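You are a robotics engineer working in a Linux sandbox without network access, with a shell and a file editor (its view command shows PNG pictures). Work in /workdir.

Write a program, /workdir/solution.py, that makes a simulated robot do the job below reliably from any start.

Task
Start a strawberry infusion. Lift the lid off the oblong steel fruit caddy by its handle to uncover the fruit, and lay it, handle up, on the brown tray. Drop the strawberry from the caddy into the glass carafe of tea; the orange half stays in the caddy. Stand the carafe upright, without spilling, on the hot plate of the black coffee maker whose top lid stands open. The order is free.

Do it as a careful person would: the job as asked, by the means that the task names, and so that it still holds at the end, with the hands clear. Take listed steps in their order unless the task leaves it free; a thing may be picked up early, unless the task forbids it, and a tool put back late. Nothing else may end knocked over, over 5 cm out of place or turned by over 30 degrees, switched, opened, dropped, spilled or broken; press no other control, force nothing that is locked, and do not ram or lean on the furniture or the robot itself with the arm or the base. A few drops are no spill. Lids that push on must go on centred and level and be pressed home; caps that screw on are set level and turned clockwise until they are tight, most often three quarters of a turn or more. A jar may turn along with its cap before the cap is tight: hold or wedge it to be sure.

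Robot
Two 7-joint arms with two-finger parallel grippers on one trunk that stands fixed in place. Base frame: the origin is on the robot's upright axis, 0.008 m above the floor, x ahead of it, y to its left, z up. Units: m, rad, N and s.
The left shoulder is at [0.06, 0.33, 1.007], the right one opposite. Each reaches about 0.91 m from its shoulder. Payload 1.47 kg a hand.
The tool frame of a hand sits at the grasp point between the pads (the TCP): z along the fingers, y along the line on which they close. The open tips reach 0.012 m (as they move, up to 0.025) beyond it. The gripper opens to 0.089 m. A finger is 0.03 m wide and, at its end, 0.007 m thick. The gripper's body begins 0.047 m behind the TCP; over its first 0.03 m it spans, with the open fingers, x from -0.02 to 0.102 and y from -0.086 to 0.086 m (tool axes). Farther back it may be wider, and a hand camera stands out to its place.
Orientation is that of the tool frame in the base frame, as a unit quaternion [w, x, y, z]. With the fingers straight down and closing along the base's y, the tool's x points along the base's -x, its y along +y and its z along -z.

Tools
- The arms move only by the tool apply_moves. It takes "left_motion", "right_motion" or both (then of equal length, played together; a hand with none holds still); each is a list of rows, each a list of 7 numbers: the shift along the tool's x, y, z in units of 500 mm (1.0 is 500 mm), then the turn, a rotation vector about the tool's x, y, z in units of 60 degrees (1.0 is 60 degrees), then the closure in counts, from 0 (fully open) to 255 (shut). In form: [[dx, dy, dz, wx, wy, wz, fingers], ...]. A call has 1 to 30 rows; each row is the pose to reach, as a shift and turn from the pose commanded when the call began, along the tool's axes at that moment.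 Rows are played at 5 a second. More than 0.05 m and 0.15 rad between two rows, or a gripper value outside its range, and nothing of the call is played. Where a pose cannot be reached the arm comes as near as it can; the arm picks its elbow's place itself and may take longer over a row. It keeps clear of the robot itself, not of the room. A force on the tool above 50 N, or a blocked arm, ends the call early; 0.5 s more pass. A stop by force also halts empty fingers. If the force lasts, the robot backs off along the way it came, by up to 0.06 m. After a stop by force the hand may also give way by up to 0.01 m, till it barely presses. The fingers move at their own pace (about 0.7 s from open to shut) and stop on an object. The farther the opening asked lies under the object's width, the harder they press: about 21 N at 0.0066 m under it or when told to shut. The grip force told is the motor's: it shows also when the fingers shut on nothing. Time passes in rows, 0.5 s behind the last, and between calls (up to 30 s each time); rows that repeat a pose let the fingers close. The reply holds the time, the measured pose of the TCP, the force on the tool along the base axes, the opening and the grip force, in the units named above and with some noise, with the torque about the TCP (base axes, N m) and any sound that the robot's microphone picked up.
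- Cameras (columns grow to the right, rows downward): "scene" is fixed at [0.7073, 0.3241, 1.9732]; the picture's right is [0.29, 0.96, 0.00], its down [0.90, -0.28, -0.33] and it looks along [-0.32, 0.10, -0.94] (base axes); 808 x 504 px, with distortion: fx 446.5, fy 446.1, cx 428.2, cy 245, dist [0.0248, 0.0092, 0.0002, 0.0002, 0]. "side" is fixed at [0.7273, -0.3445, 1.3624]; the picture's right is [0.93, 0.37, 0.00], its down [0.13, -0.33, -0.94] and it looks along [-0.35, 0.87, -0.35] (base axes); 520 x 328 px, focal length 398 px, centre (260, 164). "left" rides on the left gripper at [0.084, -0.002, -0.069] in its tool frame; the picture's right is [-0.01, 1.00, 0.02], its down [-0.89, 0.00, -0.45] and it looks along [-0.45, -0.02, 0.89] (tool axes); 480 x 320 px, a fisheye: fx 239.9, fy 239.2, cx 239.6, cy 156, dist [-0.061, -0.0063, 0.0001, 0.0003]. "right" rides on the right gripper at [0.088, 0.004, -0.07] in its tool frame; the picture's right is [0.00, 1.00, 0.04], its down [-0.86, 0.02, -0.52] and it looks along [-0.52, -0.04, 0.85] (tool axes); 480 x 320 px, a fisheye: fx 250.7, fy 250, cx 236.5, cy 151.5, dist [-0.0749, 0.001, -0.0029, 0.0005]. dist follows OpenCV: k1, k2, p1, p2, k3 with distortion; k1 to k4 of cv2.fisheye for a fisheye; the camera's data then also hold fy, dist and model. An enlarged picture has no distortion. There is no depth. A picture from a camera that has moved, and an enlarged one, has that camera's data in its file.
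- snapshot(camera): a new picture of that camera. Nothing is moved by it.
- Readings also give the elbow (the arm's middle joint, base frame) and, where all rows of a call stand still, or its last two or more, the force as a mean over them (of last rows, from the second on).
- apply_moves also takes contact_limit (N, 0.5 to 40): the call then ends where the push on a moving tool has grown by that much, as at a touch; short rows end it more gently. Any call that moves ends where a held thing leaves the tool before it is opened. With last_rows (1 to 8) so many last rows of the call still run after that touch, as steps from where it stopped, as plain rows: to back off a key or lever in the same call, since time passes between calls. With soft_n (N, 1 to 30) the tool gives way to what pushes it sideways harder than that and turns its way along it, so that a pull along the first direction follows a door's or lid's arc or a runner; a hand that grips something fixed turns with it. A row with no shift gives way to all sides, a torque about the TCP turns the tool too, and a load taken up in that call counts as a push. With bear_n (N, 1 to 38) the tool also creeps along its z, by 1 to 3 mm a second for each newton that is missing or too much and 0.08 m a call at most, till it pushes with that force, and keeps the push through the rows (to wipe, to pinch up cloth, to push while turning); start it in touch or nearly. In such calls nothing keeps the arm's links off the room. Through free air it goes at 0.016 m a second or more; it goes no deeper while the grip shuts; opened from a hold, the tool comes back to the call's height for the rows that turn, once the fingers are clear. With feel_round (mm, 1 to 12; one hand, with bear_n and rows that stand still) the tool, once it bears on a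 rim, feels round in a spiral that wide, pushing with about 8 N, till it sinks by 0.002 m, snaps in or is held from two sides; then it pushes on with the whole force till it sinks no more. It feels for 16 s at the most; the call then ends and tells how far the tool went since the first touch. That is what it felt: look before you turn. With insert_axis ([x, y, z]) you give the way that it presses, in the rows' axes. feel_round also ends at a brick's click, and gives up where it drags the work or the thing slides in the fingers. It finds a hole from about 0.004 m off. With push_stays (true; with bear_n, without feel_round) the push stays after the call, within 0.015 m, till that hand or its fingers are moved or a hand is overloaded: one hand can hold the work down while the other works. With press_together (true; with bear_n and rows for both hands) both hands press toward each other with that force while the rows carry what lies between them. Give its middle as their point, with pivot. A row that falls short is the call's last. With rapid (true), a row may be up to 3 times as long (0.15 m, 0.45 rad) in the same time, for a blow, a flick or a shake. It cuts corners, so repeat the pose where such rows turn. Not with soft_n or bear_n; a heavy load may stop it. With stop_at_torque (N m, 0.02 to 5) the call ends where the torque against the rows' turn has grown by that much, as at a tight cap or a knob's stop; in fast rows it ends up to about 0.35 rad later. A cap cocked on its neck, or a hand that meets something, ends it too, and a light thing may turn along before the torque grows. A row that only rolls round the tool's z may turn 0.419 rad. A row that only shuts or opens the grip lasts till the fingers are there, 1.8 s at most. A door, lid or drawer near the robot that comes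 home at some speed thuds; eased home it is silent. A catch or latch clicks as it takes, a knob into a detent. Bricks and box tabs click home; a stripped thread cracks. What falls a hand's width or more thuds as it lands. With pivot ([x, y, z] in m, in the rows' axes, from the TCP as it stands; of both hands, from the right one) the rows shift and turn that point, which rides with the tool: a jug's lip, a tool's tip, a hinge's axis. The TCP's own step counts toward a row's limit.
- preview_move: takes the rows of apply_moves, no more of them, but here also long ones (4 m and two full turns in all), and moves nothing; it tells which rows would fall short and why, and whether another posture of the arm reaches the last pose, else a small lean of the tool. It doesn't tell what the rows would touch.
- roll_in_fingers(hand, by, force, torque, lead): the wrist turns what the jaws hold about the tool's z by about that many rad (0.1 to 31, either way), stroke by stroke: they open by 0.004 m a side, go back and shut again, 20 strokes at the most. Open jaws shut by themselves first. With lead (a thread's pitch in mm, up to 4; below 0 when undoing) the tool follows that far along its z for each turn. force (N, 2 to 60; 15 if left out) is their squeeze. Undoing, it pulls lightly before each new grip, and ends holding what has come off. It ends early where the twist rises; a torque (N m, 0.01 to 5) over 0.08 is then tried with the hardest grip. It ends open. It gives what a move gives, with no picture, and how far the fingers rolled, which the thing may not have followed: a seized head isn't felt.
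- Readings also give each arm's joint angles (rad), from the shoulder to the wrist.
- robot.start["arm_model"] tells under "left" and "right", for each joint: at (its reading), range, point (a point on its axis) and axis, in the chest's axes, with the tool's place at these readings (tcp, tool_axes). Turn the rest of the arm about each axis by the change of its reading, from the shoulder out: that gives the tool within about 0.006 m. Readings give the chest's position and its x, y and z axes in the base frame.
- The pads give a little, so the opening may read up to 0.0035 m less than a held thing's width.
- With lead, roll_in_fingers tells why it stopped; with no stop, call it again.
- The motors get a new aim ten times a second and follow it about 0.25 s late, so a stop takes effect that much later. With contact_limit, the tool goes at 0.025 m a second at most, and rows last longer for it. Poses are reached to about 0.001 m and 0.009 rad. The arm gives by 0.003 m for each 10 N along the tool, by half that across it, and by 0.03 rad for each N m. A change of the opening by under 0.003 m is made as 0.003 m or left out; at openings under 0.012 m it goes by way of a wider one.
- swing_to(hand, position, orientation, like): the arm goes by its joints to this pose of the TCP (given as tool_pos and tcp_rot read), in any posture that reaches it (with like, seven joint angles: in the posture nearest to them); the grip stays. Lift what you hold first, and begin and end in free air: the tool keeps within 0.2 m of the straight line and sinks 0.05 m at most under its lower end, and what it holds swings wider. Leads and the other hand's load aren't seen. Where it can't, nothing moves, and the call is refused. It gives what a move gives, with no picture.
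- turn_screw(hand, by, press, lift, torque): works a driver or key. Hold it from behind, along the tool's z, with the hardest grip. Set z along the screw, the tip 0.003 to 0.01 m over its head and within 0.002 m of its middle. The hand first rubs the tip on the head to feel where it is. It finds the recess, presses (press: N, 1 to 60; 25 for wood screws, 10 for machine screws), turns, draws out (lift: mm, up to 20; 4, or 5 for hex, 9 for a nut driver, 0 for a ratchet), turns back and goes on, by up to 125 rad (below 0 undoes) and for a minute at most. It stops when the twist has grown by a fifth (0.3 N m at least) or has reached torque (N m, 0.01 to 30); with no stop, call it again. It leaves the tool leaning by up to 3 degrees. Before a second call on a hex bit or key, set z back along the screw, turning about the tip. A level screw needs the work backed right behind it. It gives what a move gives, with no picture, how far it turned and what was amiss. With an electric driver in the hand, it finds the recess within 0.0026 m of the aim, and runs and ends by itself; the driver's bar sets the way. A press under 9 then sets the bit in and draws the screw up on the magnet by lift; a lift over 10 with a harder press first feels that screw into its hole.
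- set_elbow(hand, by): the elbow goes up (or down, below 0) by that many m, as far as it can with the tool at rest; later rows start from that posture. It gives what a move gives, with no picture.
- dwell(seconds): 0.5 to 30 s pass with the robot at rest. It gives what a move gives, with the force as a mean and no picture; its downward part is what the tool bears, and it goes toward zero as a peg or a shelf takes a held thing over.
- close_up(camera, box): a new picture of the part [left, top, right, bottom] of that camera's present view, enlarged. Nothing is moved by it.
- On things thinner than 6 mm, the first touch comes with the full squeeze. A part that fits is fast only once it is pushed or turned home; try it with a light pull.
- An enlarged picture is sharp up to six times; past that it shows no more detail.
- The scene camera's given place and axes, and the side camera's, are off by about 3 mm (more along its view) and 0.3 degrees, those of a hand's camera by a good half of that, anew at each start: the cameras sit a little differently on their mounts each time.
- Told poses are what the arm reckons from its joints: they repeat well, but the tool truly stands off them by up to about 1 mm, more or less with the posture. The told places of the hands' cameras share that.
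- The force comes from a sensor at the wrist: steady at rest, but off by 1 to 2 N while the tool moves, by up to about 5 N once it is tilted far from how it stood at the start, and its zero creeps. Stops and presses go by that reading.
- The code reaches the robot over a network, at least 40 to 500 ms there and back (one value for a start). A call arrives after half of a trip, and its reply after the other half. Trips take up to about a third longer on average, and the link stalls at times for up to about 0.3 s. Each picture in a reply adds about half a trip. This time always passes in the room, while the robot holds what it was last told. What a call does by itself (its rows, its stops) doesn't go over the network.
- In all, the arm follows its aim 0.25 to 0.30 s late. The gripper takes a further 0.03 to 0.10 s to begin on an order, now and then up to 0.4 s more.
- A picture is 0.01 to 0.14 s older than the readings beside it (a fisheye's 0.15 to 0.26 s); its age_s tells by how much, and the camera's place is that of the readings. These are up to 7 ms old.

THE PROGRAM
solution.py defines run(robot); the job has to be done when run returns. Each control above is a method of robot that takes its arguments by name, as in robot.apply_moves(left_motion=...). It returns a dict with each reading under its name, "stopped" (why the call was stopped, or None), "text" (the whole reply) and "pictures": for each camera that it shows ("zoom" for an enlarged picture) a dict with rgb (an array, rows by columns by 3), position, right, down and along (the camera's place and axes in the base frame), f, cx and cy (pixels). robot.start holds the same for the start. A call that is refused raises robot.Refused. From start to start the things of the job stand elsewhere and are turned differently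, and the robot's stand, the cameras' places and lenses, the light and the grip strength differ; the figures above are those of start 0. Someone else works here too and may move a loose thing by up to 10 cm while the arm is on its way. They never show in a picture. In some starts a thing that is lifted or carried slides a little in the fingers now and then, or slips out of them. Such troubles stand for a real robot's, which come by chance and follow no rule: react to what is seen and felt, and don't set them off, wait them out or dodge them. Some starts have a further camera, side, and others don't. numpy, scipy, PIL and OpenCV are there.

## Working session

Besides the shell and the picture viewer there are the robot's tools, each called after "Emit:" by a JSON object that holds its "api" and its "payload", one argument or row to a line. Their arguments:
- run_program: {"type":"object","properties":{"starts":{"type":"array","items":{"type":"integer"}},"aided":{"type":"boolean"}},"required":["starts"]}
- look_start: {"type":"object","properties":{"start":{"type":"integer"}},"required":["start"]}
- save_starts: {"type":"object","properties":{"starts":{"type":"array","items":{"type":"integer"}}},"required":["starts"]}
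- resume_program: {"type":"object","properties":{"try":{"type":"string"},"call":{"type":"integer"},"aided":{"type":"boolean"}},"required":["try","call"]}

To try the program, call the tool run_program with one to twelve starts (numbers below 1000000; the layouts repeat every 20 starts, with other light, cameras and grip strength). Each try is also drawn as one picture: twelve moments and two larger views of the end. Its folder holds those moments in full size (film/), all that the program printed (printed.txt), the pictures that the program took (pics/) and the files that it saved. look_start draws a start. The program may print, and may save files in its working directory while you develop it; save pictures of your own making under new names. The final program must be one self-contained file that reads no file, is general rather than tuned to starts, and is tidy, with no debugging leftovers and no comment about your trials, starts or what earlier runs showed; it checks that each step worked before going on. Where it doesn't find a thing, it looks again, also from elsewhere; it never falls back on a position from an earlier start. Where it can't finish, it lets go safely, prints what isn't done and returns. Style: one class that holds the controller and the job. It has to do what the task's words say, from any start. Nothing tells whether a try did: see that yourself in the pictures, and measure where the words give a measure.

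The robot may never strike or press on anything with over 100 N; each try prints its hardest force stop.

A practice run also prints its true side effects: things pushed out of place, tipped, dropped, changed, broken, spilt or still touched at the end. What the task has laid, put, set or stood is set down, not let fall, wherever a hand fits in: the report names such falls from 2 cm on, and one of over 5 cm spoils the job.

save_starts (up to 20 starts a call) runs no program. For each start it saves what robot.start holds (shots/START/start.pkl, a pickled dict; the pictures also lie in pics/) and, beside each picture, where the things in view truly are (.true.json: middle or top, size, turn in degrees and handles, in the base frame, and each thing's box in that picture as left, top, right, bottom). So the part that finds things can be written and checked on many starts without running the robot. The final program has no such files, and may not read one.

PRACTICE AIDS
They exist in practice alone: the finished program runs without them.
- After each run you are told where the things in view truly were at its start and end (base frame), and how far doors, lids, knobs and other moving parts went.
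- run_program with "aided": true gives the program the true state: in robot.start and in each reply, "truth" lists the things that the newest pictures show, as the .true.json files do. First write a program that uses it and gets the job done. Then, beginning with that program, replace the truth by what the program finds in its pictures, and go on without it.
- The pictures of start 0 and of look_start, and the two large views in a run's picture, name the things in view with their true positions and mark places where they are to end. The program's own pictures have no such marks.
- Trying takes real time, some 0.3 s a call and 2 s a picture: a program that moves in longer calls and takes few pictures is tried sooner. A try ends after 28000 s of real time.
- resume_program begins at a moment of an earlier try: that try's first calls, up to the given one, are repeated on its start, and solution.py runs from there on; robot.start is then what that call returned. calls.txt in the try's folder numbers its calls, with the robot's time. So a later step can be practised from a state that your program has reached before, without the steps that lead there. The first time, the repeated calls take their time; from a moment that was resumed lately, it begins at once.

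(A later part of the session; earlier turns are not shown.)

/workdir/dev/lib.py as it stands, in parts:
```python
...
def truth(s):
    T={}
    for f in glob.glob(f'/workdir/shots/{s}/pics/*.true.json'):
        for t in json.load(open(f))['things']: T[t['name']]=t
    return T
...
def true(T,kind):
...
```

```bash
cd /workdir && cat dev/aided.py dev/aided2.py dev/trace.py dev/lib.py dev/show.py dev/mont.py
```

```text
    def draw_outlines(self): return {}
    def true(self,kind):
        t=self.T[{'maker':'front coffee maker hot plate','lid':'pan lid','tray':'serving tray','carafe':'coffee carafe','caddy':'food pan','orange':'orange half','strawberry':'strawberry'}[kind]]
        a=t['yaw']*DEG
        if kind=='maker': return np.r_[np.array(t['top'])-0.034*UP,a+np.pi/2]
        p=np.array(t['centre']); p[2]=t['foot_top_z'][0]
        if kind=='carafe': a+=np.pi; p-=0.023*self.heading(a)
        if kind=='tray': a-=np.pi/2
        return np.r_[p,a]
    def note(self,tag,hand=None):
        h=hand or self.load[0]; self.rec(tag,[self.picture(h)])
        k={'lid':'pan lid','carafe':'coffee carafe','berry':'strawberry'}[tag.split()[0]]; t=self.T[k]; p,R=self.pose(h)
        print(tag,'inhand',1000*(t['centre']-p)@R,'tilt',t['tilt'],'z',1000*(np.array(t['foot_top_z'])-self.counter),'F',self.readings[h+'_contact_force'][2],self.readings[h+'_gripper_force'],self.gap(h))
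    def probe(self,hand,way):
        self.move(hand,[(way[-2][0]+0.02*UP,way[-2][1])],speed=0.01,contact_limit=3); self.note('carafe probe')
    def sight(self,kind):
        self.rec('scene',[self.picture('scene')]); self.places[kind]=self.true(kind)
        if kind=='tray': self.rec('scene tray',[self.picture('scene',self.places[kind][:3],0.32)])
        return self.places[kind]
    def locate(self,h,kind):
        p=self.places[kind]=self.true(kind) if kind!='caddy' else self.places[kind]
        z,r,tw,pit,d={'maker':(0.12,0.2,p[3],[45,35,55],0.38),'lid':(0.02,0.2,p[3],[10,25,40,55],0.3),'caddy':(0.05,0.2,p[3],[0,10,20],0.3),'carafe':(0.11,0.14,self.bearing(h,p),[10,0,20,30],0.27)}[kind]
        self.rec(kind,self.look(h,p[:3]+z*UP,r,tw,np.array(pit)*DEG,d)); self.places[kind]=self.true(kind); return self.places[kind]
    def still_there(self,h,kind):
        self.rec(kind+' near',[self.picture(h)]); t=self.true(kind); ok=np.linalg.norm(t[:2]-self.places[kind][:2])<0.004; self.places[kind]=t; return ok
    def find_strawberry(self):
        c=self.locate(self.nearest_hand(self.places['caddy']),'caddy'); t=self.T['strawberry']; self.places['orange']=self.true('orange')
        print('berry',self.to_local(c,self.true('strawberry')[:3]),(self.true('strawberry')[3]-c[3])/DEG,t['size'],t['tilt'],'orange',self.to_local(c,self.true('orange')[:3]),self.T['orange half']['tilt'])
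        return np.array(t['centre']),np.array(t['size'])/2,t['yaw']*DEG
    def run(self):
        for h in ('right','left'): self.rest(h)
        self.rec('scene first',[self.picture('scene')])
        for k in ('maker','lid','tray','carafe'): self.places[k]=self.true(k)
        m=self.places['maker']; self.counter=m[2]; tray=self.places['tray']
        self.places['caddy']=np.r_[self.places['lid'][:2],self.counter,self.places['lid'][3]]
        self.fixtures=[('shut maker',np.r_[self.to_world(m,np.array([-0.045,0.225,0])),m[3]]),('beyond',np.r_[self.to_world(tray,np.array([0.08,-0.47,0])),tray[3]])]
        self.rec('scene maker',[self.picture('scene',m[:3]+0.14*UP,0.2)])
        self.locate('left','maker')
        for step in (self.lay_lid,self.drop_strawberry,self.stand_carafe):
            for _ in range(4):
                if step(): break
        self.rec('carafe docked',self.look('left',m[:3]+0.12*UP,0.16,m[3],np.array([50,40,60])*DEG,0.32))
        self.rest('left'); self.rec('scene end',[self.picture('scene')])

import pickle, time
np.set_printoptions(precision=3,suppress=True,linewidth=200)
class Dev(Infusion):
    def __init__(s,robot):
        s.T={}; s.log=[]; s.upd(robot.start); super().__init__(robot)
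    def upd(s,r):
        for t in r.get('truth') or []: s.T[t['name']]=t
    def call(s,control,**kw):
        try: r=super().call(control,**kw)
        except s.robot.Refused as e: print('  REFUSED',control,e); raise
        s.upd(r); h=kw.get('hand') or ('left' if 'left_motion' in kw else 'right')
        if control in('swing_to','apply_moves'):
            print('  .%.1f'%r['time_s'],control[:5],h[0],len(kw.get(h+'_motion',[])),s.pose(h)[0],'F',r[h+'_contact_force'],'gap',s.gap(h),r[h+'_gripper_force'],'q',s.joints(h).round(2),('dq %.2f'%np.abs(s.joints(h)-kw['like']).max()) if 'like' in kw else '')
        if r['stopped']: print('  STOP',r['stopped'])
        for k in r:
            if 'reach' in k or 'sound' in k or 'hear' in k: print('  NOTE',k,r[k])
        return r
    def rec(s,tag,views,**kw):
        s.log.append(dict(tag=tag,views=[{k:(cv2.imencode('.png',x)[1] if k=='rgb' else x) for k,x in v.items() if k in ('rgb','position','right','down','along','f','fy','cx','cy','dist','model')} for v in views],T=dict(s.T),poses={h:s.pose(h) for h in s.HANDS},opening=dict(s.opening),**kw))
def run(robot):
    d=Dev(robot)
    try: d.run()
    finally: pickle.dump(d.log,open('log.pkl','wb')); print('cpu',time.process_time(),' '*2600)
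import numpy as np, cv2, json, pickle, glob, sys
sys.path.insert(0,'/workdir'); sys.path.insert(0,'/workdir/dev')
from mont import mont
np.set_printoptions(precision=4,suppress=True,linewidth=200)
def load(png):
    p=json.load(open(png[:-4]+'.json'))
    for k in ('position','right','down','along','dist'):
        if k in p: p[k]=np.array(p[k],float)
    p['rgb']=cv2.imread(png)[...,::-1].copy(); return p
def project(p,X):
    d=np.asarray(X,float)-p['position']
    x,y,z=d@p['right'],d@p['down'],d@p['along']
    k=p.get('dist')
    if p.get('model')=='fisheye':
        r=np.hypot(x,y)+1e-12; t=np.arctan2(r,z); t2=t*t
        s=t*(1+t2*(k[0]+t2*(k[1]+t2*(k[2]+t2*k[3]))))/r; u,v=x*s,y*s
    else:
        u,v=x/z,y/z
        if k is not None:
            r2=u*u+v*v; s=1+r2*(k[0]+r2*(k[1]+r2*k[4]))
            u,v=u*s+2*k[2]*u*v+k[3]*(r2+2*u*u),v*s+k[2]*(r2+2*v*v)+2*k[3]*u*v
    return np.stack([p['cx']+p['f']*u,p['cy']+p.get('fy',p['f'])*v],-1)
def rect(p,o,a,b,ar,br,res,off=0.5):
    A=np.arange(ar[0],ar[1],res);B=np.arange(br[1],br[0],-res)
    X=np.array(o)+A[None,:,None]*np.array(a)+B[:,None,None]*np.array(b)
    uv=(project(p,X)-off).astype(np.float32)
    return cv2.remap(p['rgb'],uv[...,0],uv[...,1],cv2.INTER_LINEAR)
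def grid(im,ar,br,res,step=0.02,gamma=0.6):
    im=(255*(im/255.)**gamma).astype(np.uint8)[...,::-1].copy(); o=im.copy()
    for v in np.arange(np.ceil(ar[0]/step),ar[1]/step)*step:
        x=int(round((v-ar[0])/res)); cv2.line(o,(x,0),(x,im.shape[0]),(0,255,0),1)
    for v in np.arange(np.ceil(br[0]/step),br[1]/step)*step:
        y=int(round((br[1]-v)/res)); cv2.line(o,(0,y),(im.shape[1],y),(0,255,0),1)
    im=cv2.addWeighted(im,0.75,o,0.25,0)
    for v in np.arange(np.ceil(ar[0]/step),ar[1]/step)*step:
        cv2.putText(im,'%d'%round(v*1000),(int(round((v-ar[0])/res))+1,im.shape[0]-3),0,0.35,(0,0,255),1)
    for v in np.arange(np.ceil(br[0]/step),br[1]/step)*step:
        cv2.putText(im,'%d'%round(v*1000),(1,int(round((br[1]-v)/res))-1),0,0.35,(0,0,255),1)
    return im
def truth(s):
    T={}
    for f in glob.glob(f'/workdir/shots/{s}/pics/*.true.json'):
        for t in json.load(open(f))['things']: T[t['name']]=t
    return T
def start(s): return pickle.load(open(f'/workdir/shots/{s}/start.pkl','rb'))
def u(deg): return np.array([np.cos(np.radians(deg)),np.sin(np.radians(deg)),0])
Z=np.array([0,0,1.])
def log(d,tags=None):
    L=pickle.load(open(d+'/log.pkl','rb'))
    L=[e for e in L if tags is None or e['tag'] in tags]
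    for e in L:
        for v in e['views']: v['rgb']=cv2.imdecode(v['rgb'],1)
    return L
def true(T,kind):
    t=T[{'maker':'front coffee maker hot plate','lid':'pan lid','tray':'serving tray','carafe':'coffee carafe','caddy':'food pan','orange':'orange half','strawberry':'strawberry'}[kind]]
    a=np.radians(t['yaw'])
    if kind=='maker': return np.r_[np.array(t['top'])-0.034*Z,a+np.pi/2]
    p=np.array(t['centre']); p[2]=t['foot_top_z'][0]
    if kind=='carafe': a+=np.pi; p-=0.023*u(np.degrees(a))
    if kind=='tray': a-=np.pi/2
    return np.r_[p,a]
from lib import *
# show.py cols W gamma tags(comma or all) dirs...
cols,W,g,tags=int(sys.argv[1]),int(sys.argv[2]),float(sys.argv[3]),sys.argv[4]
ims=[];lab=[]
for d in sys.argv[5:]:
    for e in log(d,None if tags=='all' else tags.split(',')):
        for v in e['views']: ims.append(v['rgb'][...,::-1].copy()); lab.append(d.split('start')[-1]+' '+e['tag'])
mont(ims,cols,W,gamma=g,labels=lab)
import sys, cv2, numpy as np
def mont(ims,cols,W=None,out='/tmp/m.png',gamma=1.0,labels=None):
    W=W or ims[0].shape[1]
    r=[]
    for k,i in enumerate(ims):
        if i.ndim==2: i=cv2.cvtColor(i,cv2.COLOR_GRAY2BGR)
        i=cv2.resize(i,(W,int(i.shape[0]*W/i.shape[1])),interpolation=cv2.INTER_AREA if W<i.shape[1] else cv2.INTER_CUBIC)
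        if gamma!=1: i=(255*(i/255.)**gamma).astype(np.uint8)
        if labels: cv2.putText(i,str(labels[k]),(4,16),0,0.5,(0,255,255),1)
        r.append(i)
    while len(r)%cols: r.append(np.zeros_like(r[0]))
    rows=[]
    for k in range(0,len(r),cols):
        H=max(i.shape[0] for i in r[k:k+cols])
        rows.append(np.hstack([np.pad(i,((0,H-i.shape[0]),(0,0),(0,0))) for i in r[k:k+cols]]))
    cv2.imwrite(out,np.vstack(rows))
if __name__=='__main__':
    cols,W,g=int(sys.argv[1]),int(sys.argv[2]),float(sys.argv[3])
    fs=sys.argv[4:]
    mont([cv2.imread(f) for f in fs],cols,W,gamma=g,labels=[f.replace('runs/','').replace('/pics','').replace('.png','') for f in fs])
```

```bash
cd /workdir && for s in 0 4 18; do echo == $s; grep -v "^  \." runs/009_start$s/printed.txt | cut -c1-220; done
```

```text
== 0
lid held inhand [-0.557  2.672 18.993] tilt 0 z [119. 158.] F -2.4 20.9 0.0078
lid low inhand [-1.317  3.677 19.938] tilt 0 z [20. 59.] F -2.3 21.0 0.0078
  STOP stopped in row 8 (left hand): the force on the tool changed by as much as was asked; the commanded pose now lies on the row's line, as far along as the tool got
set True
berry [-0.021  0.07   0.004] 2.0000000000000027 [0.039, 0.034, 0.029] 0 orange [-0.    -0.08   0.004] 0
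pick left 0.8312083949076271 [255.     10.    144.622] 0.005323039512003714 0.30960788936924466
pick right inf [ 0.     4.    60.825] 0.008998370571808712 0.8365483854697371
drop 0.32844199317094336 0.0 0.005
berry above inhand [  5.317 -15.826 147.912] tilt 0 z [ 4. 34.] F -0.3 0.0 0.0503
berry near inhand [ 2.428 -5.334 78.693] tilt 0 z [ 4. 34.] F 0.3 0.1 0.0503
down True
  STOP stopped in row 1 (left hand): the held thing left the tool; the commanded pose is now the measured one
berry held inhand [ 1.462  3.009 20.108] tilt 1 z [133. 163.] F -0.1 3.9 0.0292
berry hover inhand [ 2.052  2.527 19.091] tilt 10 z [186. 221.] F -0.5 3.4 0.0292
low True
berry low inhand [ 1.821  3.535 19.393] tilt 10 z [121. 157.] F -0.4 3.6 0.0292
  NOTE heard thud
berry dropped inhand [-13.353 -10.234 203.242] tilt 36 z [-3. 43.] F -0.5 0.2 0.0459
dock cost 0.4314073808014265
carafe gripped inhand [-20.663  -0.897  77.052] tilt 0 z [  0. 135.] F -0.5 20.4 0.0137
carafe held inhand [-19.951  -0.521  77.127] tilt 1 z [ 14. 151.] F -5.8 20.8 0.0137
carafe held inhand [-16.761   0.656  77.464] tilt 2 z [ 46. 188.] F -6.2 20.6 0.0137
in True
carafe in inhand [-17.015   0.784  78.261] tilt 1 z [ 34. 173.] F 0.8 21.3 0.0137
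  STOP stopped in row 6 (left hand): the force on the tool changed by as much as was asked; the commanded pose now lies on the row's line, as far along as the tool got
carafe probe inhand [-17.066   1.001  77.942] tilt 3 z [ 33. 177.] F -5.2 20.7 0.0137
  STOP stopped in row 7 (left hand): the force on the tool changed by as much as was asked; the commanded pose now lies on the row's line, as far along as the tool got
set True
cpu 3.912572461                                                                                                                                                                                                             
== 4
lid held inhand [ 0.048 -7.327 19.894] tilt 1 z [119. 159.] F -2.0 28.0 0.0076
lid low inhand [ 0.512 -7.845 19.912] tilt 0 z [22. 61.] F -2.1 27.4 0.0076
  STOP stopped in row 10 (right hand): the force on the tool changed by as much as was asked; the commanded pose now lies on the row's line, as far along as the tool got
set True
berry [-0.02   0.063  0.004] 2.0 [0.039, 0.034, 0.029] 0 orange [-0.    -0.08   0.004] 0
pick left 0.5101345673695078 [195.    4.  100.8] 0.009179614576190272 0.2583638398953226
pick right 0.2863791062170265 [150.      4.     76.045] 0.009034751114976605 0.49943545210046414
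drop 0.3515400145187441 0.0 0.02
berry above inhand [  0.382  -7.928 145.502] tilt 0 z [ 4. 33.] F 0.3 0.1 0.0508
berry near inhand [ 0.631 -0.779 75.224] tilt 0 z [ 4. 33.] F -0.2 0.1 0.0508
down True
berry held inhand [-1.01   1.666 14.939] tilt 3 z [133. 164.] F -0.7 5.0 0.0302
berry hover inhand [-0.572  2.242 15.198] tilt 6 z [188. 222.] F -0.5 6.0 0.0302
low True
berry low inhand [-0.913  1.421 15.402] tilt 6 z [137. 171.] F 0.0 5.4 0.0302
  NOTE heard thud
berry dropped inhand [-19.034 -20.125 200.912] tilt 25 z [-3. 41.] F -0.2 0.0 0.0464
dock cost inf
stage (np.float64(101.0), np.float64(-144.0), np.float64(0.0), np.float64(21.0)) 0.33482831349172604 0.5236127898280831 [-0.199 -0.115  0.   ]
carafe top gripped inhand [-72.811   5.818  35.857] tilt 1 z [  0. 136.] F 0.0 27.8 0.0144
carafe top held inhand [-70.536   2.233  45.763] tilt 7 z [ -5. 155.] F -2.6 27.9 0.014
carafe top held inhand [-75.581   4.756  53.98 ] tilt 0 z [  0. 135.] F 2.7 27.9 0.014
  STOP stopped in row 4 (left hand): the force on the tool changed by as much as was asked; the commanded pose now lies on the row's line, as far along as the tool got
  STOP stopped in row 4 (left hand): the force on the tool changed by as much as was asked; the commanded pose now lies on the row's line, as far along as the tool got
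  STOP stopped in row 4 (left hand): the force on the tool changed by as much as was asked; the commanded pose now lies on the row's line, as far along as the tool got
set False
dock cost 0.3831198609024445
carafe gripped inhand [-19.402   0.206  77.179] tilt 0 z [  0. 135.] F 0.6 27.9 0.0137
carafe held inhand [-20.201   0.227  77.742] tilt 1 z [ 15. 151.] F -4.8 27.8 0.0137
carafe held inhand [-18.497  -0.028  77.237] tilt 1 z [ 49. 188.] F -5.0 27.9 0.0137
in True
carafe in inhand [-18.811   0.415  77.696] tilt 1 z [ 34. 172.] F -4.4 28.2 0.0137
carafe probe inhand [-18.503   0.424  77.908] tilt 1 z [ 50. 189.] F -5.0 28.4 0.0137
  STOP stopped in row 13 (left hand): the force on the tool changed by as much as was asked; the commanded pose now lies on the row's line, as far along as the tool got
set True
cpu 6.3816956                                                                                                                                                                                                               
== 18
lid held inhand [ 0.052 -6.67  20.353] tilt 0 z [119. 159.] F -1.7 21.8 0.0077
lid low inhand [-0.561 -6.78  20.763] tilt 0 z [21. 59.] F -1.7 22.3 0.0077
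  STOP stopped in row 9 (right hand): the force on the tool changed by as much as was asked; the commanded pose now lies on the row's line, as far along as the tool got
set True
berry [-0.01   0.048  0.004] -4.000000000000001 [0.039, 0.034, 0.029] 0 orange [-0.001 -0.081  0.004] 0
pick left 0.30025243542491276 [195.     10.      6.091] 0.00800269570894827 0.11951778340917191
pick right 0.3218906114968406 [165.     10.    158.659] 0.008240498843487322 0.39219382950500303
drop 0.3795834536084432 0.0 0.005
berry above inhand [ 18.309   2.251 145.522] tilt 0 z [ 4. 34.] F 0.6 0.1 0.0508
berry near inhand [ 4.568  0.459 76.075] tilt 0 z [ 4. 34.] F 0.3 0.1 0.0508
down True
berry held inhand [-0.5    0.192 16.539] tilt 1 z [134. 163.] F 0.6 2.3 0.0325
berry hover inhand [-0.066  1.007 16.599] tilt 10 z [187. 222.] F 0.6 2.4 0.0325
low True
berry low inhand [-0.079  0.486 15.9  ] tilt 10 z [121. 157.] F 0.5 2.4 0.0325
  NOTE heard thud
berry dropped inhand [-12.583 -12.578 201.468] tilt 27 z [-3. 41.] F 0.5 0.1 0.0461
dock cost inf
stage (np.float64(100.0), np.float64(180.0), np.float64(3.141592653589793), np.float64(7.0)) 0.43223957219073805 0.4736967068539874 [-0.199 -0.115  0.   ]
dock cost inf
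stage (np.float64(100.0), np.float64(180.0), np.float64(3.141592653589793), np.float64(7.0)) 0.432519572190738 0.47397670685398735 [-0.199 -0.115  0.   ]
dock cost inf
stage (np.float64(100.0), np.float64(180.0), np.float64(3.141592653589793), np.float64(7.0)) 0.43243957219073803 0.4738967068539874 [-0.199 -0.115  0.   ]
carafe top gripped inhand [57.343  2.777 52.275] tilt 0 z [  0. 135.] F 0.8 21.5 0.0136
carafe top held inhand [55.929  2.675 56.562] tilt 3 z [ 10. 155.] F -4.6 22.2 0.0136
carafe top held inhand [52.158  3.866 59.628] tilt 6 z [  0. 155.] F -4.1 22.0 0.0136
  STOP stopped in row 7 (left hand): the force on the tool changed by as much as was asked; the commanded pose now lies on the row's line, as far along as the tool got
set True
dock cost 0.46755927288696264
carafe gripped inhand [-20.502  -0.728  78.021] tilt 0 z [  0. 135.] F 1.2 22.1 0.0136
carafe held inhand [-15.537  -1.433  79.228] tilt 4 z [  5. 152.] F -4.3 21.8 0.0136
carafe held inhand [-12.975  -0.751  80.202] tilt 5 z [ 38. 189.] F -4.0 22.1 0.0136
in True
carafe in inhand [-18.299  -0.742  79.29 ] tilt 1 z [ 34. 173.] F 2.3 22.1 0.0136
carafe probe inhand [-16.933  -0.313  78.957] tilt 4 z [ 40. 188.] F -4.4 22.0 0.0136
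  STOP stopped in row 9 (left hand): the force on the tool changed by as much as was asked; the commanded pose now lies on the row's line, as far along as the tool got
set True
cpu 10.606193976                                                                                                                                                                                                            
```

```bash
cd /workdir && ls runs/009_start0 && cd dev && python3 show.py 6 320 0.8 all ../runs/009_start0
```

```text
calls.txt
film
film.png
log.pkl
pics
printed.txt
solution.py
```

```bash
cd /workdir && for s in 0 4 18; do echo == $s; grep -A9 "^down" runs/009_start$s/printed.txt | cut -c1-110; done; echo; grep -A14 "^stage" runs/009_start18/printed.txt | cut -c1-170 | head -24; grep -A16 "^stage" runs/009_start4/printed.txt | cut -c1-170
```

```text
== 0
down True
  .76.8 apply l 1 [0.47  0.397 0.889] F [0.3, 0.1, 0.0] gap 0.0414 0.0 q [ 0.04  0.02 -0.14  2.24 -0.14  1.02 
  .77.7 apply l 1 [0.47  0.397 0.889] F [0.4, 0.2, 0.1] gap 0.0377 0.0 q [ 0.04  0.02 -0.14  2.24 -0.14  1.02 
  .78.6 apply l 1 [0.47  0.397 0.889] F [0.3, 0.2, 0.1] gap 0.0344 0.0 q [ 0.04  0.02 -0.14  2.24 -0.14  1.02 
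  .80.3 apply l 1 [0.47  0.397 0.889] F [0.1, 0.0, -0.2] gap 0.0311 0.0 q [ 0.04  0.02 -0.14  2.24 -0.14  1.02
  STOP stopped in row 1 (left hand): the held thing left the tool; the commanded pose is now the measured one
  .81.2 apply l 1 [0.47  0.398 0.889] F [0.1, 0.2, 0.3] gap 0.0292 3.9 q [ 0.04  0.02 -0.14  2.24 -0.14  1.02 
  .83.7 apply l 9 [0.474 0.394 1.019] F [0.2, 0.2, -0.2] gap 0.0292 3.8 q [ 0.04 -0.09 -0.13  1.97 -0.13  1.4 
berry held inhand [ 1.462  3.009 20.108] tilt 1 z [133. 163.] F -0.1 3.9 0.0292
  .88.8 apply l 15 [0.193 0.652 1.074] F [0.5, -0.2, -0.7] gap 0.0292 3.5 q [-0.39 -0.56 -0.59  2.15 -0.3   1.
== 4
down True
  .80.5 apply l 1 [ 0.575 -0.021  0.885] F [-0.4, 0.2, -0.1] gap 0.0407 0.0 q [ 0.61  0.64  0.01  1.37 -0.06  
  .81.3 apply l 1 [ 0.575 -0.021  0.885] F [0.0, 0.4, -0.1] gap 0.0382 0.0 q [ 0.61  0.64  0.01  1.37 -0.06  1
  .82.7 apply l 1 [ 0.575 -0.021  0.885] F [-0.2, 0.3, -0.3] gap 0.0349 0.1 q [ 0.61  0.64  0.01  1.37 -0.06  
  .84.1 apply l 1 [ 0.575 -0.021  0.885] F [-0.2, 0.2, 0.0] gap 0.032 1.1 q [ 0.61  0.64  0.01  1.37 -0.06  1.
  .85.8 apply l 1 [ 0.575 -0.021  0.885] F [0.3, 0.4, 0.0] gap 0.0302 5.9 q [ 0.61  0.64  0.01  1.37 -0.06  1.
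  .88.2 apply l 9 [ 0.576 -0.022  1.014] F [0.1, 0.3, -0.8] gap 0.0302 5.8 q [ 0.6   0.62  0.03  1.03 -0.06  1
berry held inhand [-1.01   1.666 14.939] tilt 3 z [133. 164.] F -0.7 5.0 0.0302
  .93.7 apply l 18 [0.583 0.454 1.071] F [-0.1, -0.5, -0.2] gap 0.0302 5.7 q [ 0.12  0.22 -0.41  1.48  0.09  1
berry hover inhand [-0.572  2.242 15.198] tilt 6 z [188. 222.] F -0.5 6.0 0.0302
== 18
down True
  .97.0 apply l 1 [ 0.587 -0.099  0.888] F [0.2, 0.0, 0.6] gap 0.0408 0.0 q [ 0.69  0.71  0.04  1.28 -0.18  1.
  .98.2 apply l 1 [ 0.587 -0.099  0.888] F [0.3, -0.2, 0.4] gap 0.0381 0.0 q [ 0.69  0.71  0.04  1.28 -0.18  1
  .99.9 apply l 1 [ 0.587 -0.099  0.888] F [0.3, -0.1, 0.5] gap 0.0348 0.1 q [ 0.69  0.71  0.04  1.28 -0.18  1
  .101.6 apply l 1 [ 0.587 -0.099  0.888] F [0.2, -0.4, 0.7] gap 0.0325 2.9 q [ 0.69  0.71  0.04  1.28 -0.18  
  .104.3 apply l 9 [ 0.582 -0.099  1.017] F [0.1, 0.0, 0.3] gap 0.0325 2.8 q [ 0.7   0.67  0.06  0.99 -0.18  1
berry held inhand [-0.5    0.192 16.539] tilt 1 z [134. 163.] F 0.6 2.3 0.0325
  .109.4 apply l 11 [0.653 0.144 1.074] F [0.0, -0.4, 0.5] gap 0.0325 2.5 q [ 0.33  0.6  -0.05  0.91  0.03  1.
berry hover inhand [-0.066  1.007 16.599] tilt 10 z [187. 222.] F 0.6 2.4 0.0325
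  .115.0 apply l 14 [0.652 0.143 1.008] F [0.4, -0.3, 0.4] gap 0.0325 2.5 q [ 0.34  0.54 -0.04  1.19  0.03  1.

stage (np.float64(100.0), np.float64(180.0), np.float64(3.141592653589793), np.float64(7.0)) 0.43223957219073805 0.4736967068539874 [-0.199 -0.115  0.   ]
  .135.1 apply l 1 [0.585 0.172 1.133] F [0.3, 0.2, 0.5] gap 0.0405 0.0 q [ 0.14 -0.12  0.1   1.88  0.15  0.91 -1.21] 
  .138.0 swing l 0 [0.719 0.159 1.034] F [0.3, 0.0, 0.9] gap 0.0405 0.1 q [ 0.24  0.73  0.02  0.84 -0.01  1.46 -2.71] dq 0.02
  .141.0 swing l 0 [0.646 0.242 1.12 ] F [0.3, 0.0, 0.5] gap 0.0405 0.0 q [-0.05  0.32 -0.05  1.34  0.66  1.47 -1.52] dq 0.05
  .142.5 apply l 1 [0.646 0.242 1.12 ] F [0.2, 0.0, 0.8] gap 0.0887 0.2 q [-0.05  0.32 -0.05  1.33  0.66  1.47 -1.52] 
  .146.3 swing l 0 [0.585 0.172 1.133] F [0.7, -0.4, 0.4] gap 0.0887 0.1 q [ 0.21 -0.12  0.05  1.87  0.14  0.92 -1.2 ] dq 0.05
dock cost inf
stage (np.float64(100.0), np.float64(180.0), np.float64(3.141592653589793), np.float64(7.0)) 0.432519572190738 0.47397670685398735 [-0.199 -0.115  0.   ]
  .151.6 apply l 1 [0.585 0.172 1.133] F [0.1, -0.3, 0.5] gap 0.0399 0.1 q [ 0.21 -0.12  0.04  1.88  0.14  0.91 -1.2 ] 
  .154.5 swing l 0 [0.719 0.159 1.034] F [0.1, 0.1, 0.8] gap 0.0399 0.0 q [ 0.25  0.73 -0.    0.84  0.01  1.46 -2.72] dq 0.01
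  .156.5 apply l 2 [0.691 0.166 1.063] F [0.1, -0.5, 0.7] gap 0.0399 0.1 q [ 0.25  0.58  0.    1.    0.    1.44 -2.72] 
  .159.0 swing l 0 [0.645 0.242 1.12 ] F [0.2, -0.3, 0.6] gap 0.0399 0.0 q [-0.08  0.32 -0.01  1.34  0.64  1.46 -1.51] dq 0.01
  .160.7 apply l 1 [0.646 0.242 1.12 ] F [0.3, -0.4, 0.3] gap 0.0887 0.0 q [-0.08  0.32 -0.01  1.33  0.64  1.47 -1.51] 
  .164.4 swing l 0 [0.585 0.172 1.133] F [0.2, -0.2, 0.7] gap 0.0887 0.0 q [ 0.17 -0.12  0.08  1.88  0.14  0.92 -1.2 ] dq 0.09
dock cost inf
stage (np.float64(100.0), np.float64(180.0), np.float64(3.141592653589793), np.float64(7.0)) 0.43243957219073803 0.4738967068539874 [-0.199 -0.115  0.   ]
  .169.7 apply l 1 [0.585 0.171 1.133] F [0.2, -0.1, 0.9] gap 0.0399 0.1 q [ 0.17 -0.12  0.08  1.88  0.14  0.92 -1.2 ] 
  .172.6 swing l 0 [0.719 0.16  1.035] F [-0.1, -0.4, 0.8] gap 0.0399 0.1 q [ 0.25  0.72  0.    0.84  0.    1.46 -2.71] dq 0.01
  .178.2 apply l 12 [0.726 0.157 0.979] F [0.0, -0.3, 0.8] gap 0.0399 0.1 q [ 0.24  0.72  0.02  1.01 -0.    1.29 -2.72] 
  .179.7 apply l 1 [0.726 0.157 0.979] F [-0.2, 0.0, 1.2] gap 0.0136 22.3 q [ 0.24  0.72  0.02  1.02 -0.    1.29 -2.72] 
carafe top gripped inhand [57.343  2.777 52.275] tilt 0 z [  0. 135.] F 0.8 21.5 0.0136
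  .184.0 apply l 3 [0.725 0.156 0.998] F [-0.1, -0.5, -4.6] gap 0.0136 22.0 q [ 0.25  0.72  0.02  0.96 -0.01  1.33 -2.71] 
carafe top held inhand [55.929  2.675 56.562] tilt 3 z [ 10. 155.] F -4.6 22.2 0.0136
  .193.7 apply l 30 [0.601 0.159 0.995] F [-0.1, -0.4, -4.3] gap 0.0136 21.9 q [ 0.63  0.45 -0.4   1.38  0.1   1.45 -0.1 ] 
stage (np.float64(101.0), np.float64(-144.0), np.float64(0.0), np.float64(21.0)) 0.33482831349172604 0.5236127898280831 [-0.199 -0.115  0.   ]
  .113.5 apply l 1 [0.509 0.445 1.129] F [-0.1, 0.4, 0.2] gap 0.0396 0.0 q [-0.28 -0.42 -0.01  2.17  0.11  0.9  -1.18] 
  .115.5 swing l 0 [0.616 0.444 1.058] F [-0.4, -0.1, 0.3] gap 0.0396 0.1 q [-0.24  0.02  0.05  1.88 -0.03  0.88 -0.2 ] dq 0.05
  .116.7 apply l 2 [0.642 0.449 1.029] F [-0.3, -0.3, -0.1] gap 0.0396 0.0 q [-0.24  0.12  0.04  1.84 -0.03  0.81 -0.2 ] 
  .120.9 apply l 11 [0.663 0.454 0.979] F [-0.1, 0.1, 0.1] gap 0.0396 0.0 q [-0.24  0.23  0.04  1.85 -0.03  0.69 -0.19] 
  .122.1 apply l 1 [0.662 0.454 0.979] F [-0.3, 1.1, 0.1] gap 0.0144 27.8 q [-0.24  0.23  0.04  1.85 -0.03  0.69 -0.2 ] 
carafe top gripped inhand [-72.811   5.818  35.857] tilt 1 z [  0. 136.] F 0.0 27.8 0.0144
  .124.6 apply l 3 [0.662 0.455 0.993] F [-0.3, -0.3, -2.5] gap 0.014 27.8 q [-0.24  0.22  0.04  1.81 -0.03  0.74 -0.2 ] 
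carafe top held inhand [-70.536   2.233  45.763] tilt 7 z [ -5. 155.] F -2.6 27.9 0.014
  .132.5 apply l 30 [0.573 0.162 0.996] F [-0.1, 1.3, 2.9] gap 0.014 27.8 q [-0.22  0.4   0.5   1.5   0.14  1.45 -2.29] 
carafe top held inhand [-75.581   4.756  53.98 ] tilt 0 z [  0. 135.] F 2.7 27.9 0.014
  .135.2 apply l 12 [0.573 0.161 0.996] F [0.6, 0.7, 0.7] gap 0.014 27.9 q [-0.22  0.41  0.5   1.49  0.14  1.46 -2.29] 
  STOP stopped in row 4 (left hand): the force on the tool changed by as much as was asked; the commanded pose now lies on the row's line, as far along as the tool got
  .137.8 apply l 12 [0.575 0.162 0.996] F [-0.1, -0.3, -0.2] gap 0.014 27.9 q [-0.22  0.41  0.5   1.48  0.14  1.46 -2.29] 
  STOP stopped in row 4 (left hand): the force on the tool changed by as much as was asked; the commanded pose now lies on the row's line, as far along as the tool got
  .140.4 apply l 12 [0.574 0.162 0.996] F [0.5, -0.1, -0.4] gap 0.014 28.0 q [-0.22  0.41  0.5   1.48  0.14  1.45 -2.29] 
  STOP stopped in row 4 (left hand): the force on the tool changed by as much as was asked; the commanded pose now lies on the row's line, as far along as the tool got
```

View /tmp/m.png

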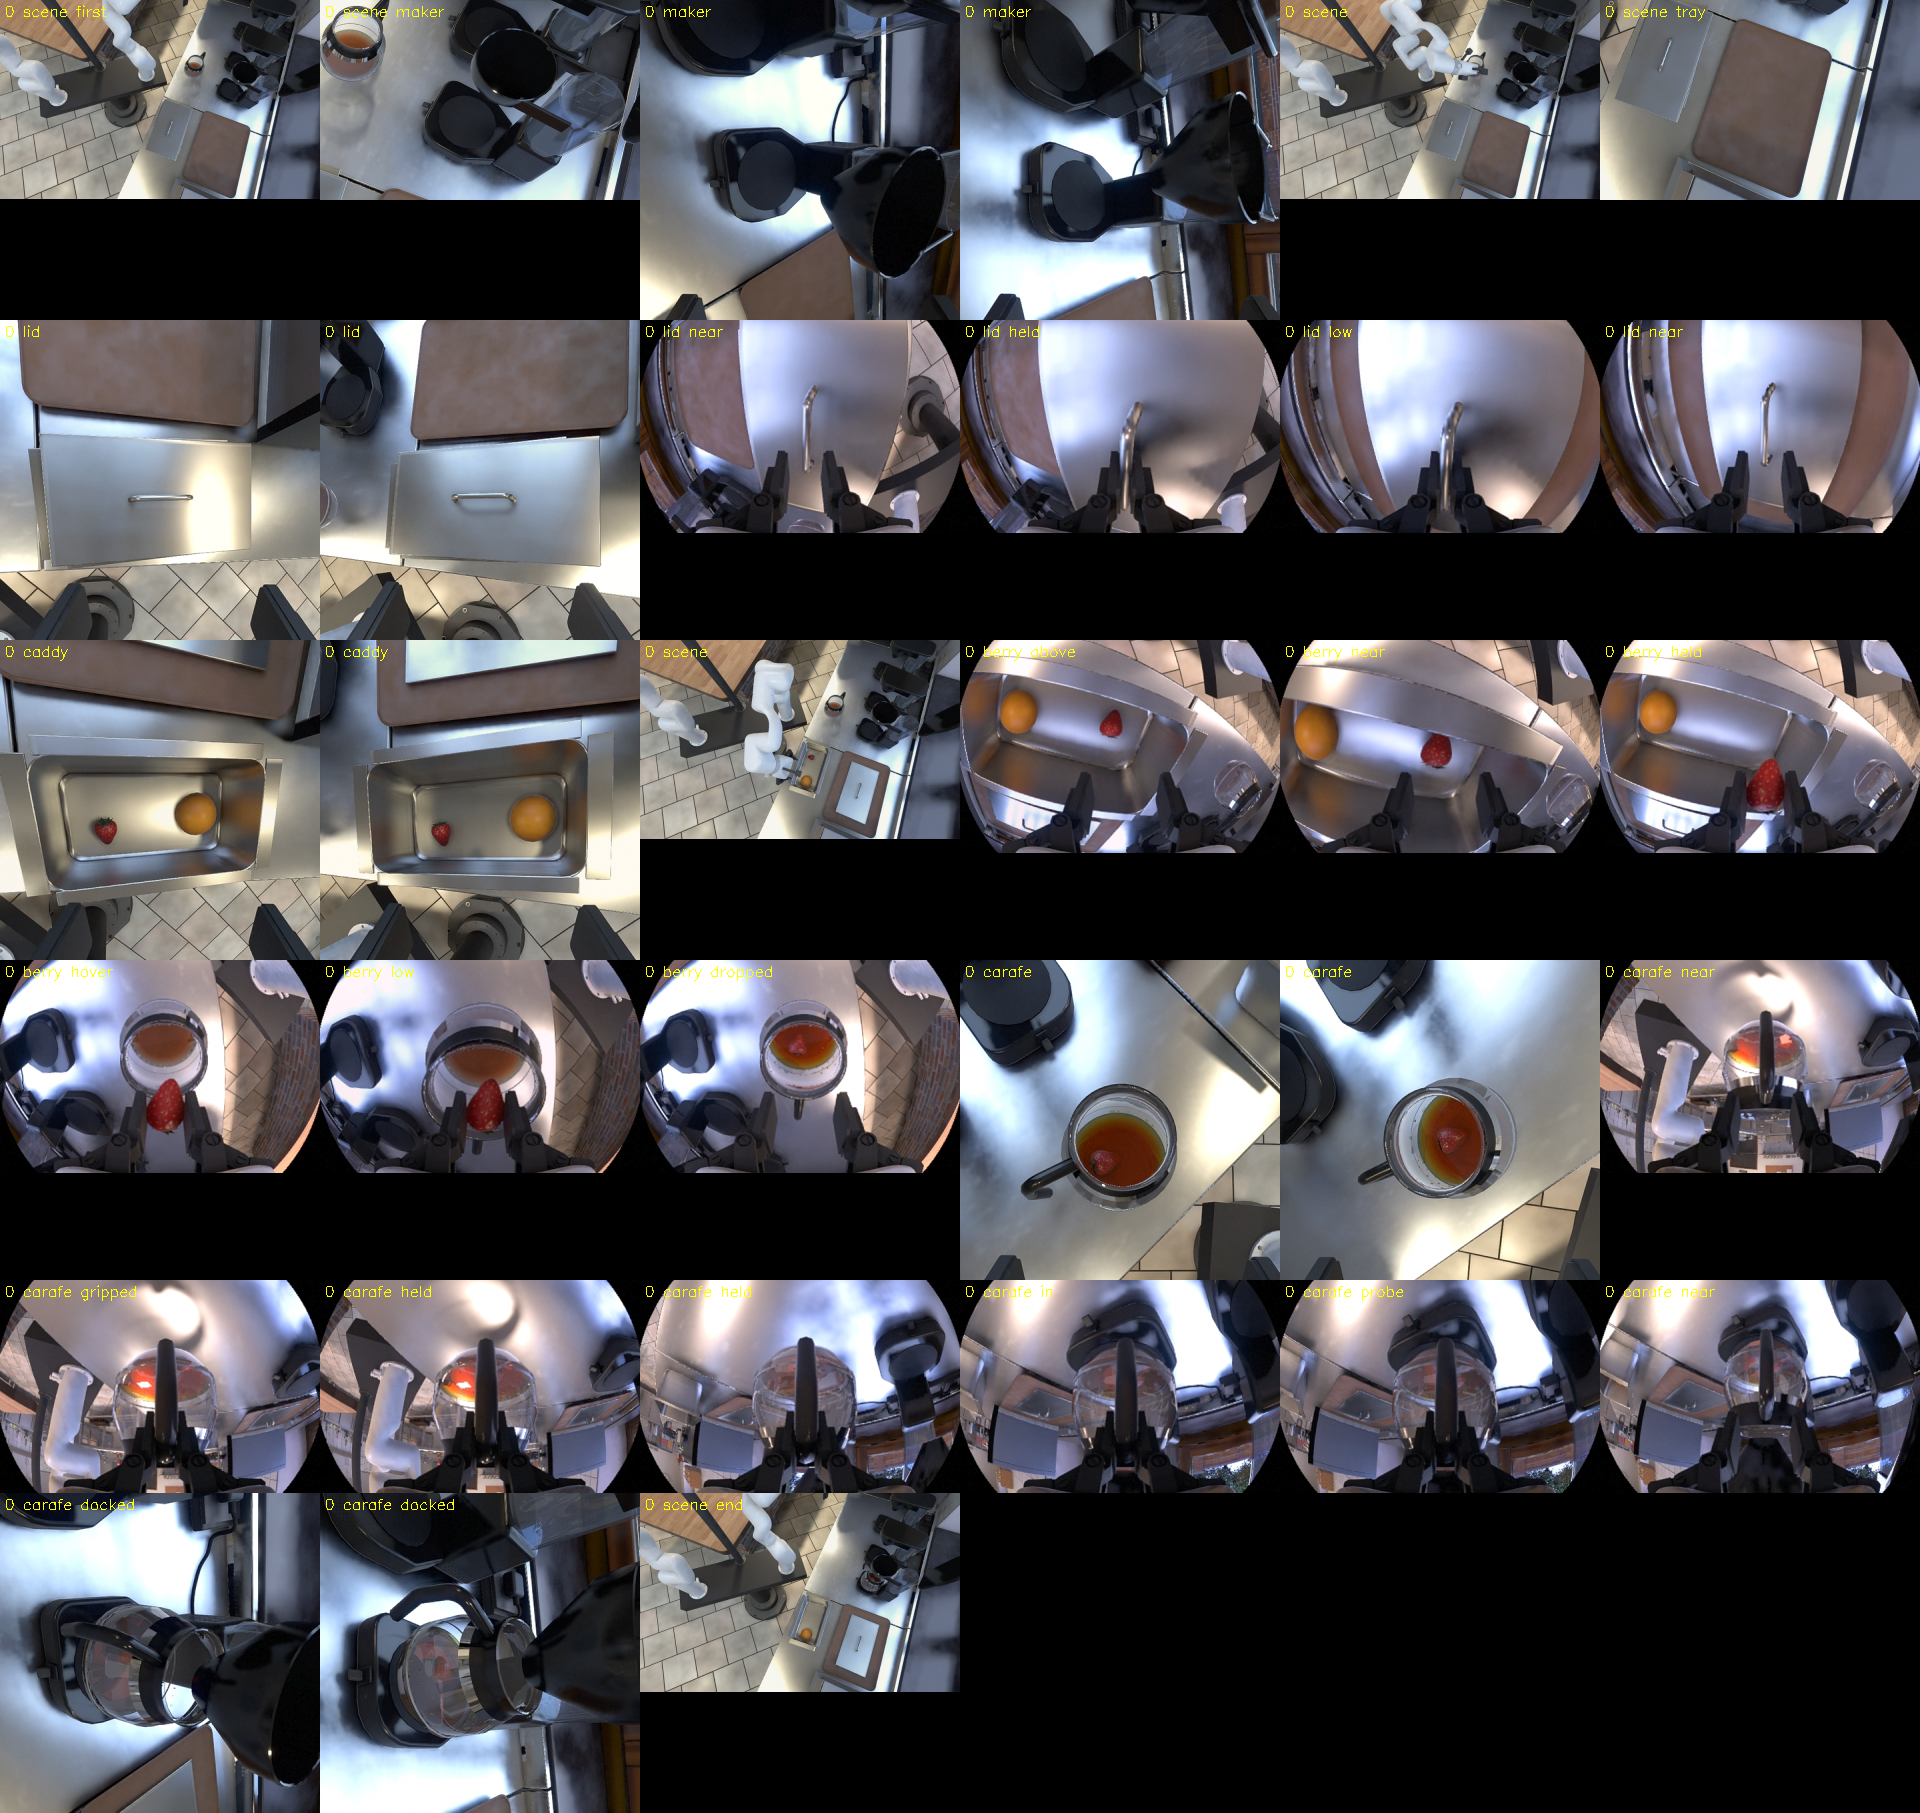

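```bash
cd /workdir && grep -v "^ *$" runs/005_start7/printed.txt | cut -c1-170 | tail -22; cd dev; python3 - <<'E'
from lib import *
for s in range(20):
    T=truth(s); c=true(T,'carafe'); m=true(T,'maker')
    print(s,'%.2f %.2f'%(np.hypot(c[0]-.06,c[1]-.33),np.hypot(c[0]-.06,c[1]+.33)),'%.2f'%np.hypot(m[0]-.06,m[1]-.33), int((np.degrees(c[3]-m[3]))%360-180),end=' | ')
E
```

```text
0 98 116 255 err 0.000 gap 0.0139 28.1 lift [-2.5  -0.15] 12 press [-1.6   0.06] 3 [ 0.06 -0.13  1.53]
0 96 105 255 err 0.001 gap 0.0139 28.0 lift [-0.9   0.04] 12 press [-1.8   0.09] 3 [ 0.07 -0.13  1.48]
0 102 95 255 err 0.000 gap 0.0139 28.1 lift [-1.9  -0.04] 12 press [-1.3   0.07] 3 [ 0.07 -0.13  1.44]
0 72 122 255 err 0.000 gap 0.0136 27.6 lift [-5.2 -0.3] 0 press [2.4  0.55] 4 [ 0.08 -0.13  1.54]
0 88 122 255 err 0.001 gap 0.0139 27.8 lift [-3.  -0.1] 12 press [-1.4   0.11] 3 [ 0.08 -0.14  1.53]
15 96 106 255 err 0.001 gap 0.0139 27.8 lift [-2.7  -0.11] 11 press [-2.5  -0.08] 2 [0.09 0.01 1.12]
20 100 95 255 err 0.001 gap 0.0139 27.6 lift [-1.4  -0.01] 12 press [-2.4  -0.01] 2 [0.08 0.09 0.99]
30 96 108 255 err 0.001 gap 0.0136 27.8 lift [-5.1  -0.47] 0 press [0.5  0.47] 3 [0.07 0.31 0.82]
45 92 110 255 err 0.000 gap 0.0136 27.9 lift [-5.1 -0.4] 2 press [1.6  0.38] 3 [0.   0.73 0.63]
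45 98 118 255 err 0.001 gap 0.0136 27.9 lift [-5.   -0.47] 0 press [1.6  0.35] 3 [-0.01  0.72  0.66]
45 98 118 250 err 0.000 gap 0.0136 28.2 lift [-5.2  -0.41] 2 press [1.2  0.36] 3 [-0.03  0.73  0.64]
45 98 118 242 err 0.000 gap 0.0136 25.1 lift [-4.9  -0.48] 5 press [1.3  0.28] 1 [-0.05  0.69  0.67]
45 104 124 255 err 0.001 gap 0.0139 28.1 lift [-5.  -0.5] 1 press [1.1  0.37] 2 [-0.06  0.72  0.67]
55 106 120 255 err 0.001 gap 0.0139 27.5 lift [-5.2  -0.48] 2 press [1.5  0.41] 2 [-0.13  1.06  0.62]
55 100 116 255 err 0.001 gap 0.0136 28.2 lift [-4.9  -0.47] 1 press [2.  0.4] 3 [-0.14  1.1   0.62]
55 104 112 255 err 0.001 gap 0.0136 28.5 lift [-4.8  -0.52] 3 press [2.1  0.45] 2 [-0.14  1.07  0.61]
55 97 121 255 err 0.001 gap 0.0139 27.6 lift [-5.   -0.45] 0 press [2.4  0.46] 3 [-0.14  1.09  0.61]
60 88 110 255 err 0.001 gap 0.0136 27.7 lift [-5.1 -0.4] 1 press [1.4  0.41] 4 [-0.17  1.29  0.61]
70 85 108 255 err 0.000 gap 0.0136 27.9 lift [-4.6  -0.42] 1 press [1.6  0.35] 3 [-0.22  1.6   0.71]
80 84 108 255 err 0.001 gap 0.0136 28.6 lift [-5.   -0.37] 0 press [1.9  0.38] 3 [-0.26  1.83  0.87]
90 84 110 255 err 0.001 gap 0.0139 28.2 lift [-4.8  -0.35] 13 press [-2.4  -0.08] 1 [-0.27  1.98  1.04]
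75 100 112 255 err 0.001 gap 0.0139 27.8 lift [-3.9  -0.21] 15 press [-2.1 -0.1] 2 [-0.22  1.67  0.77]
0 0.35 0.99 0.60 -98 | 1 0.64 0.90 0.85 71 | 2 0.62 0.80 0.83 -103 | 3 0.58 0.86 0.87 165 | 4 0.54 0.94 0.79 -176 | 5 0.40 1.05 0.64 -41 | 6 0.40 1.06 0.60 121 | 7 0.65 0.81 0.84 -14 | 8 0.61 0.80 0.84 -66 | 9 0.43 1.06 0.65 -153 | 10 0.61 1.10 0.79 98 | 11 0.54 0.78 0.82 -145 | 12 0.67 0.75 0.85 -53 | 13 0.59 0.82 0.83 -113 | 14 0.36 1.01 0.61 -154 | 15 0.61 0.78 0.87 -94 | 16 0.40 1.06 0.61 -16 | 17 0.37 1.02 0.63 -142 | 18 0.62 0.76 0.84 -160 | 19 0.42 1.08 0.63 0 | 
```

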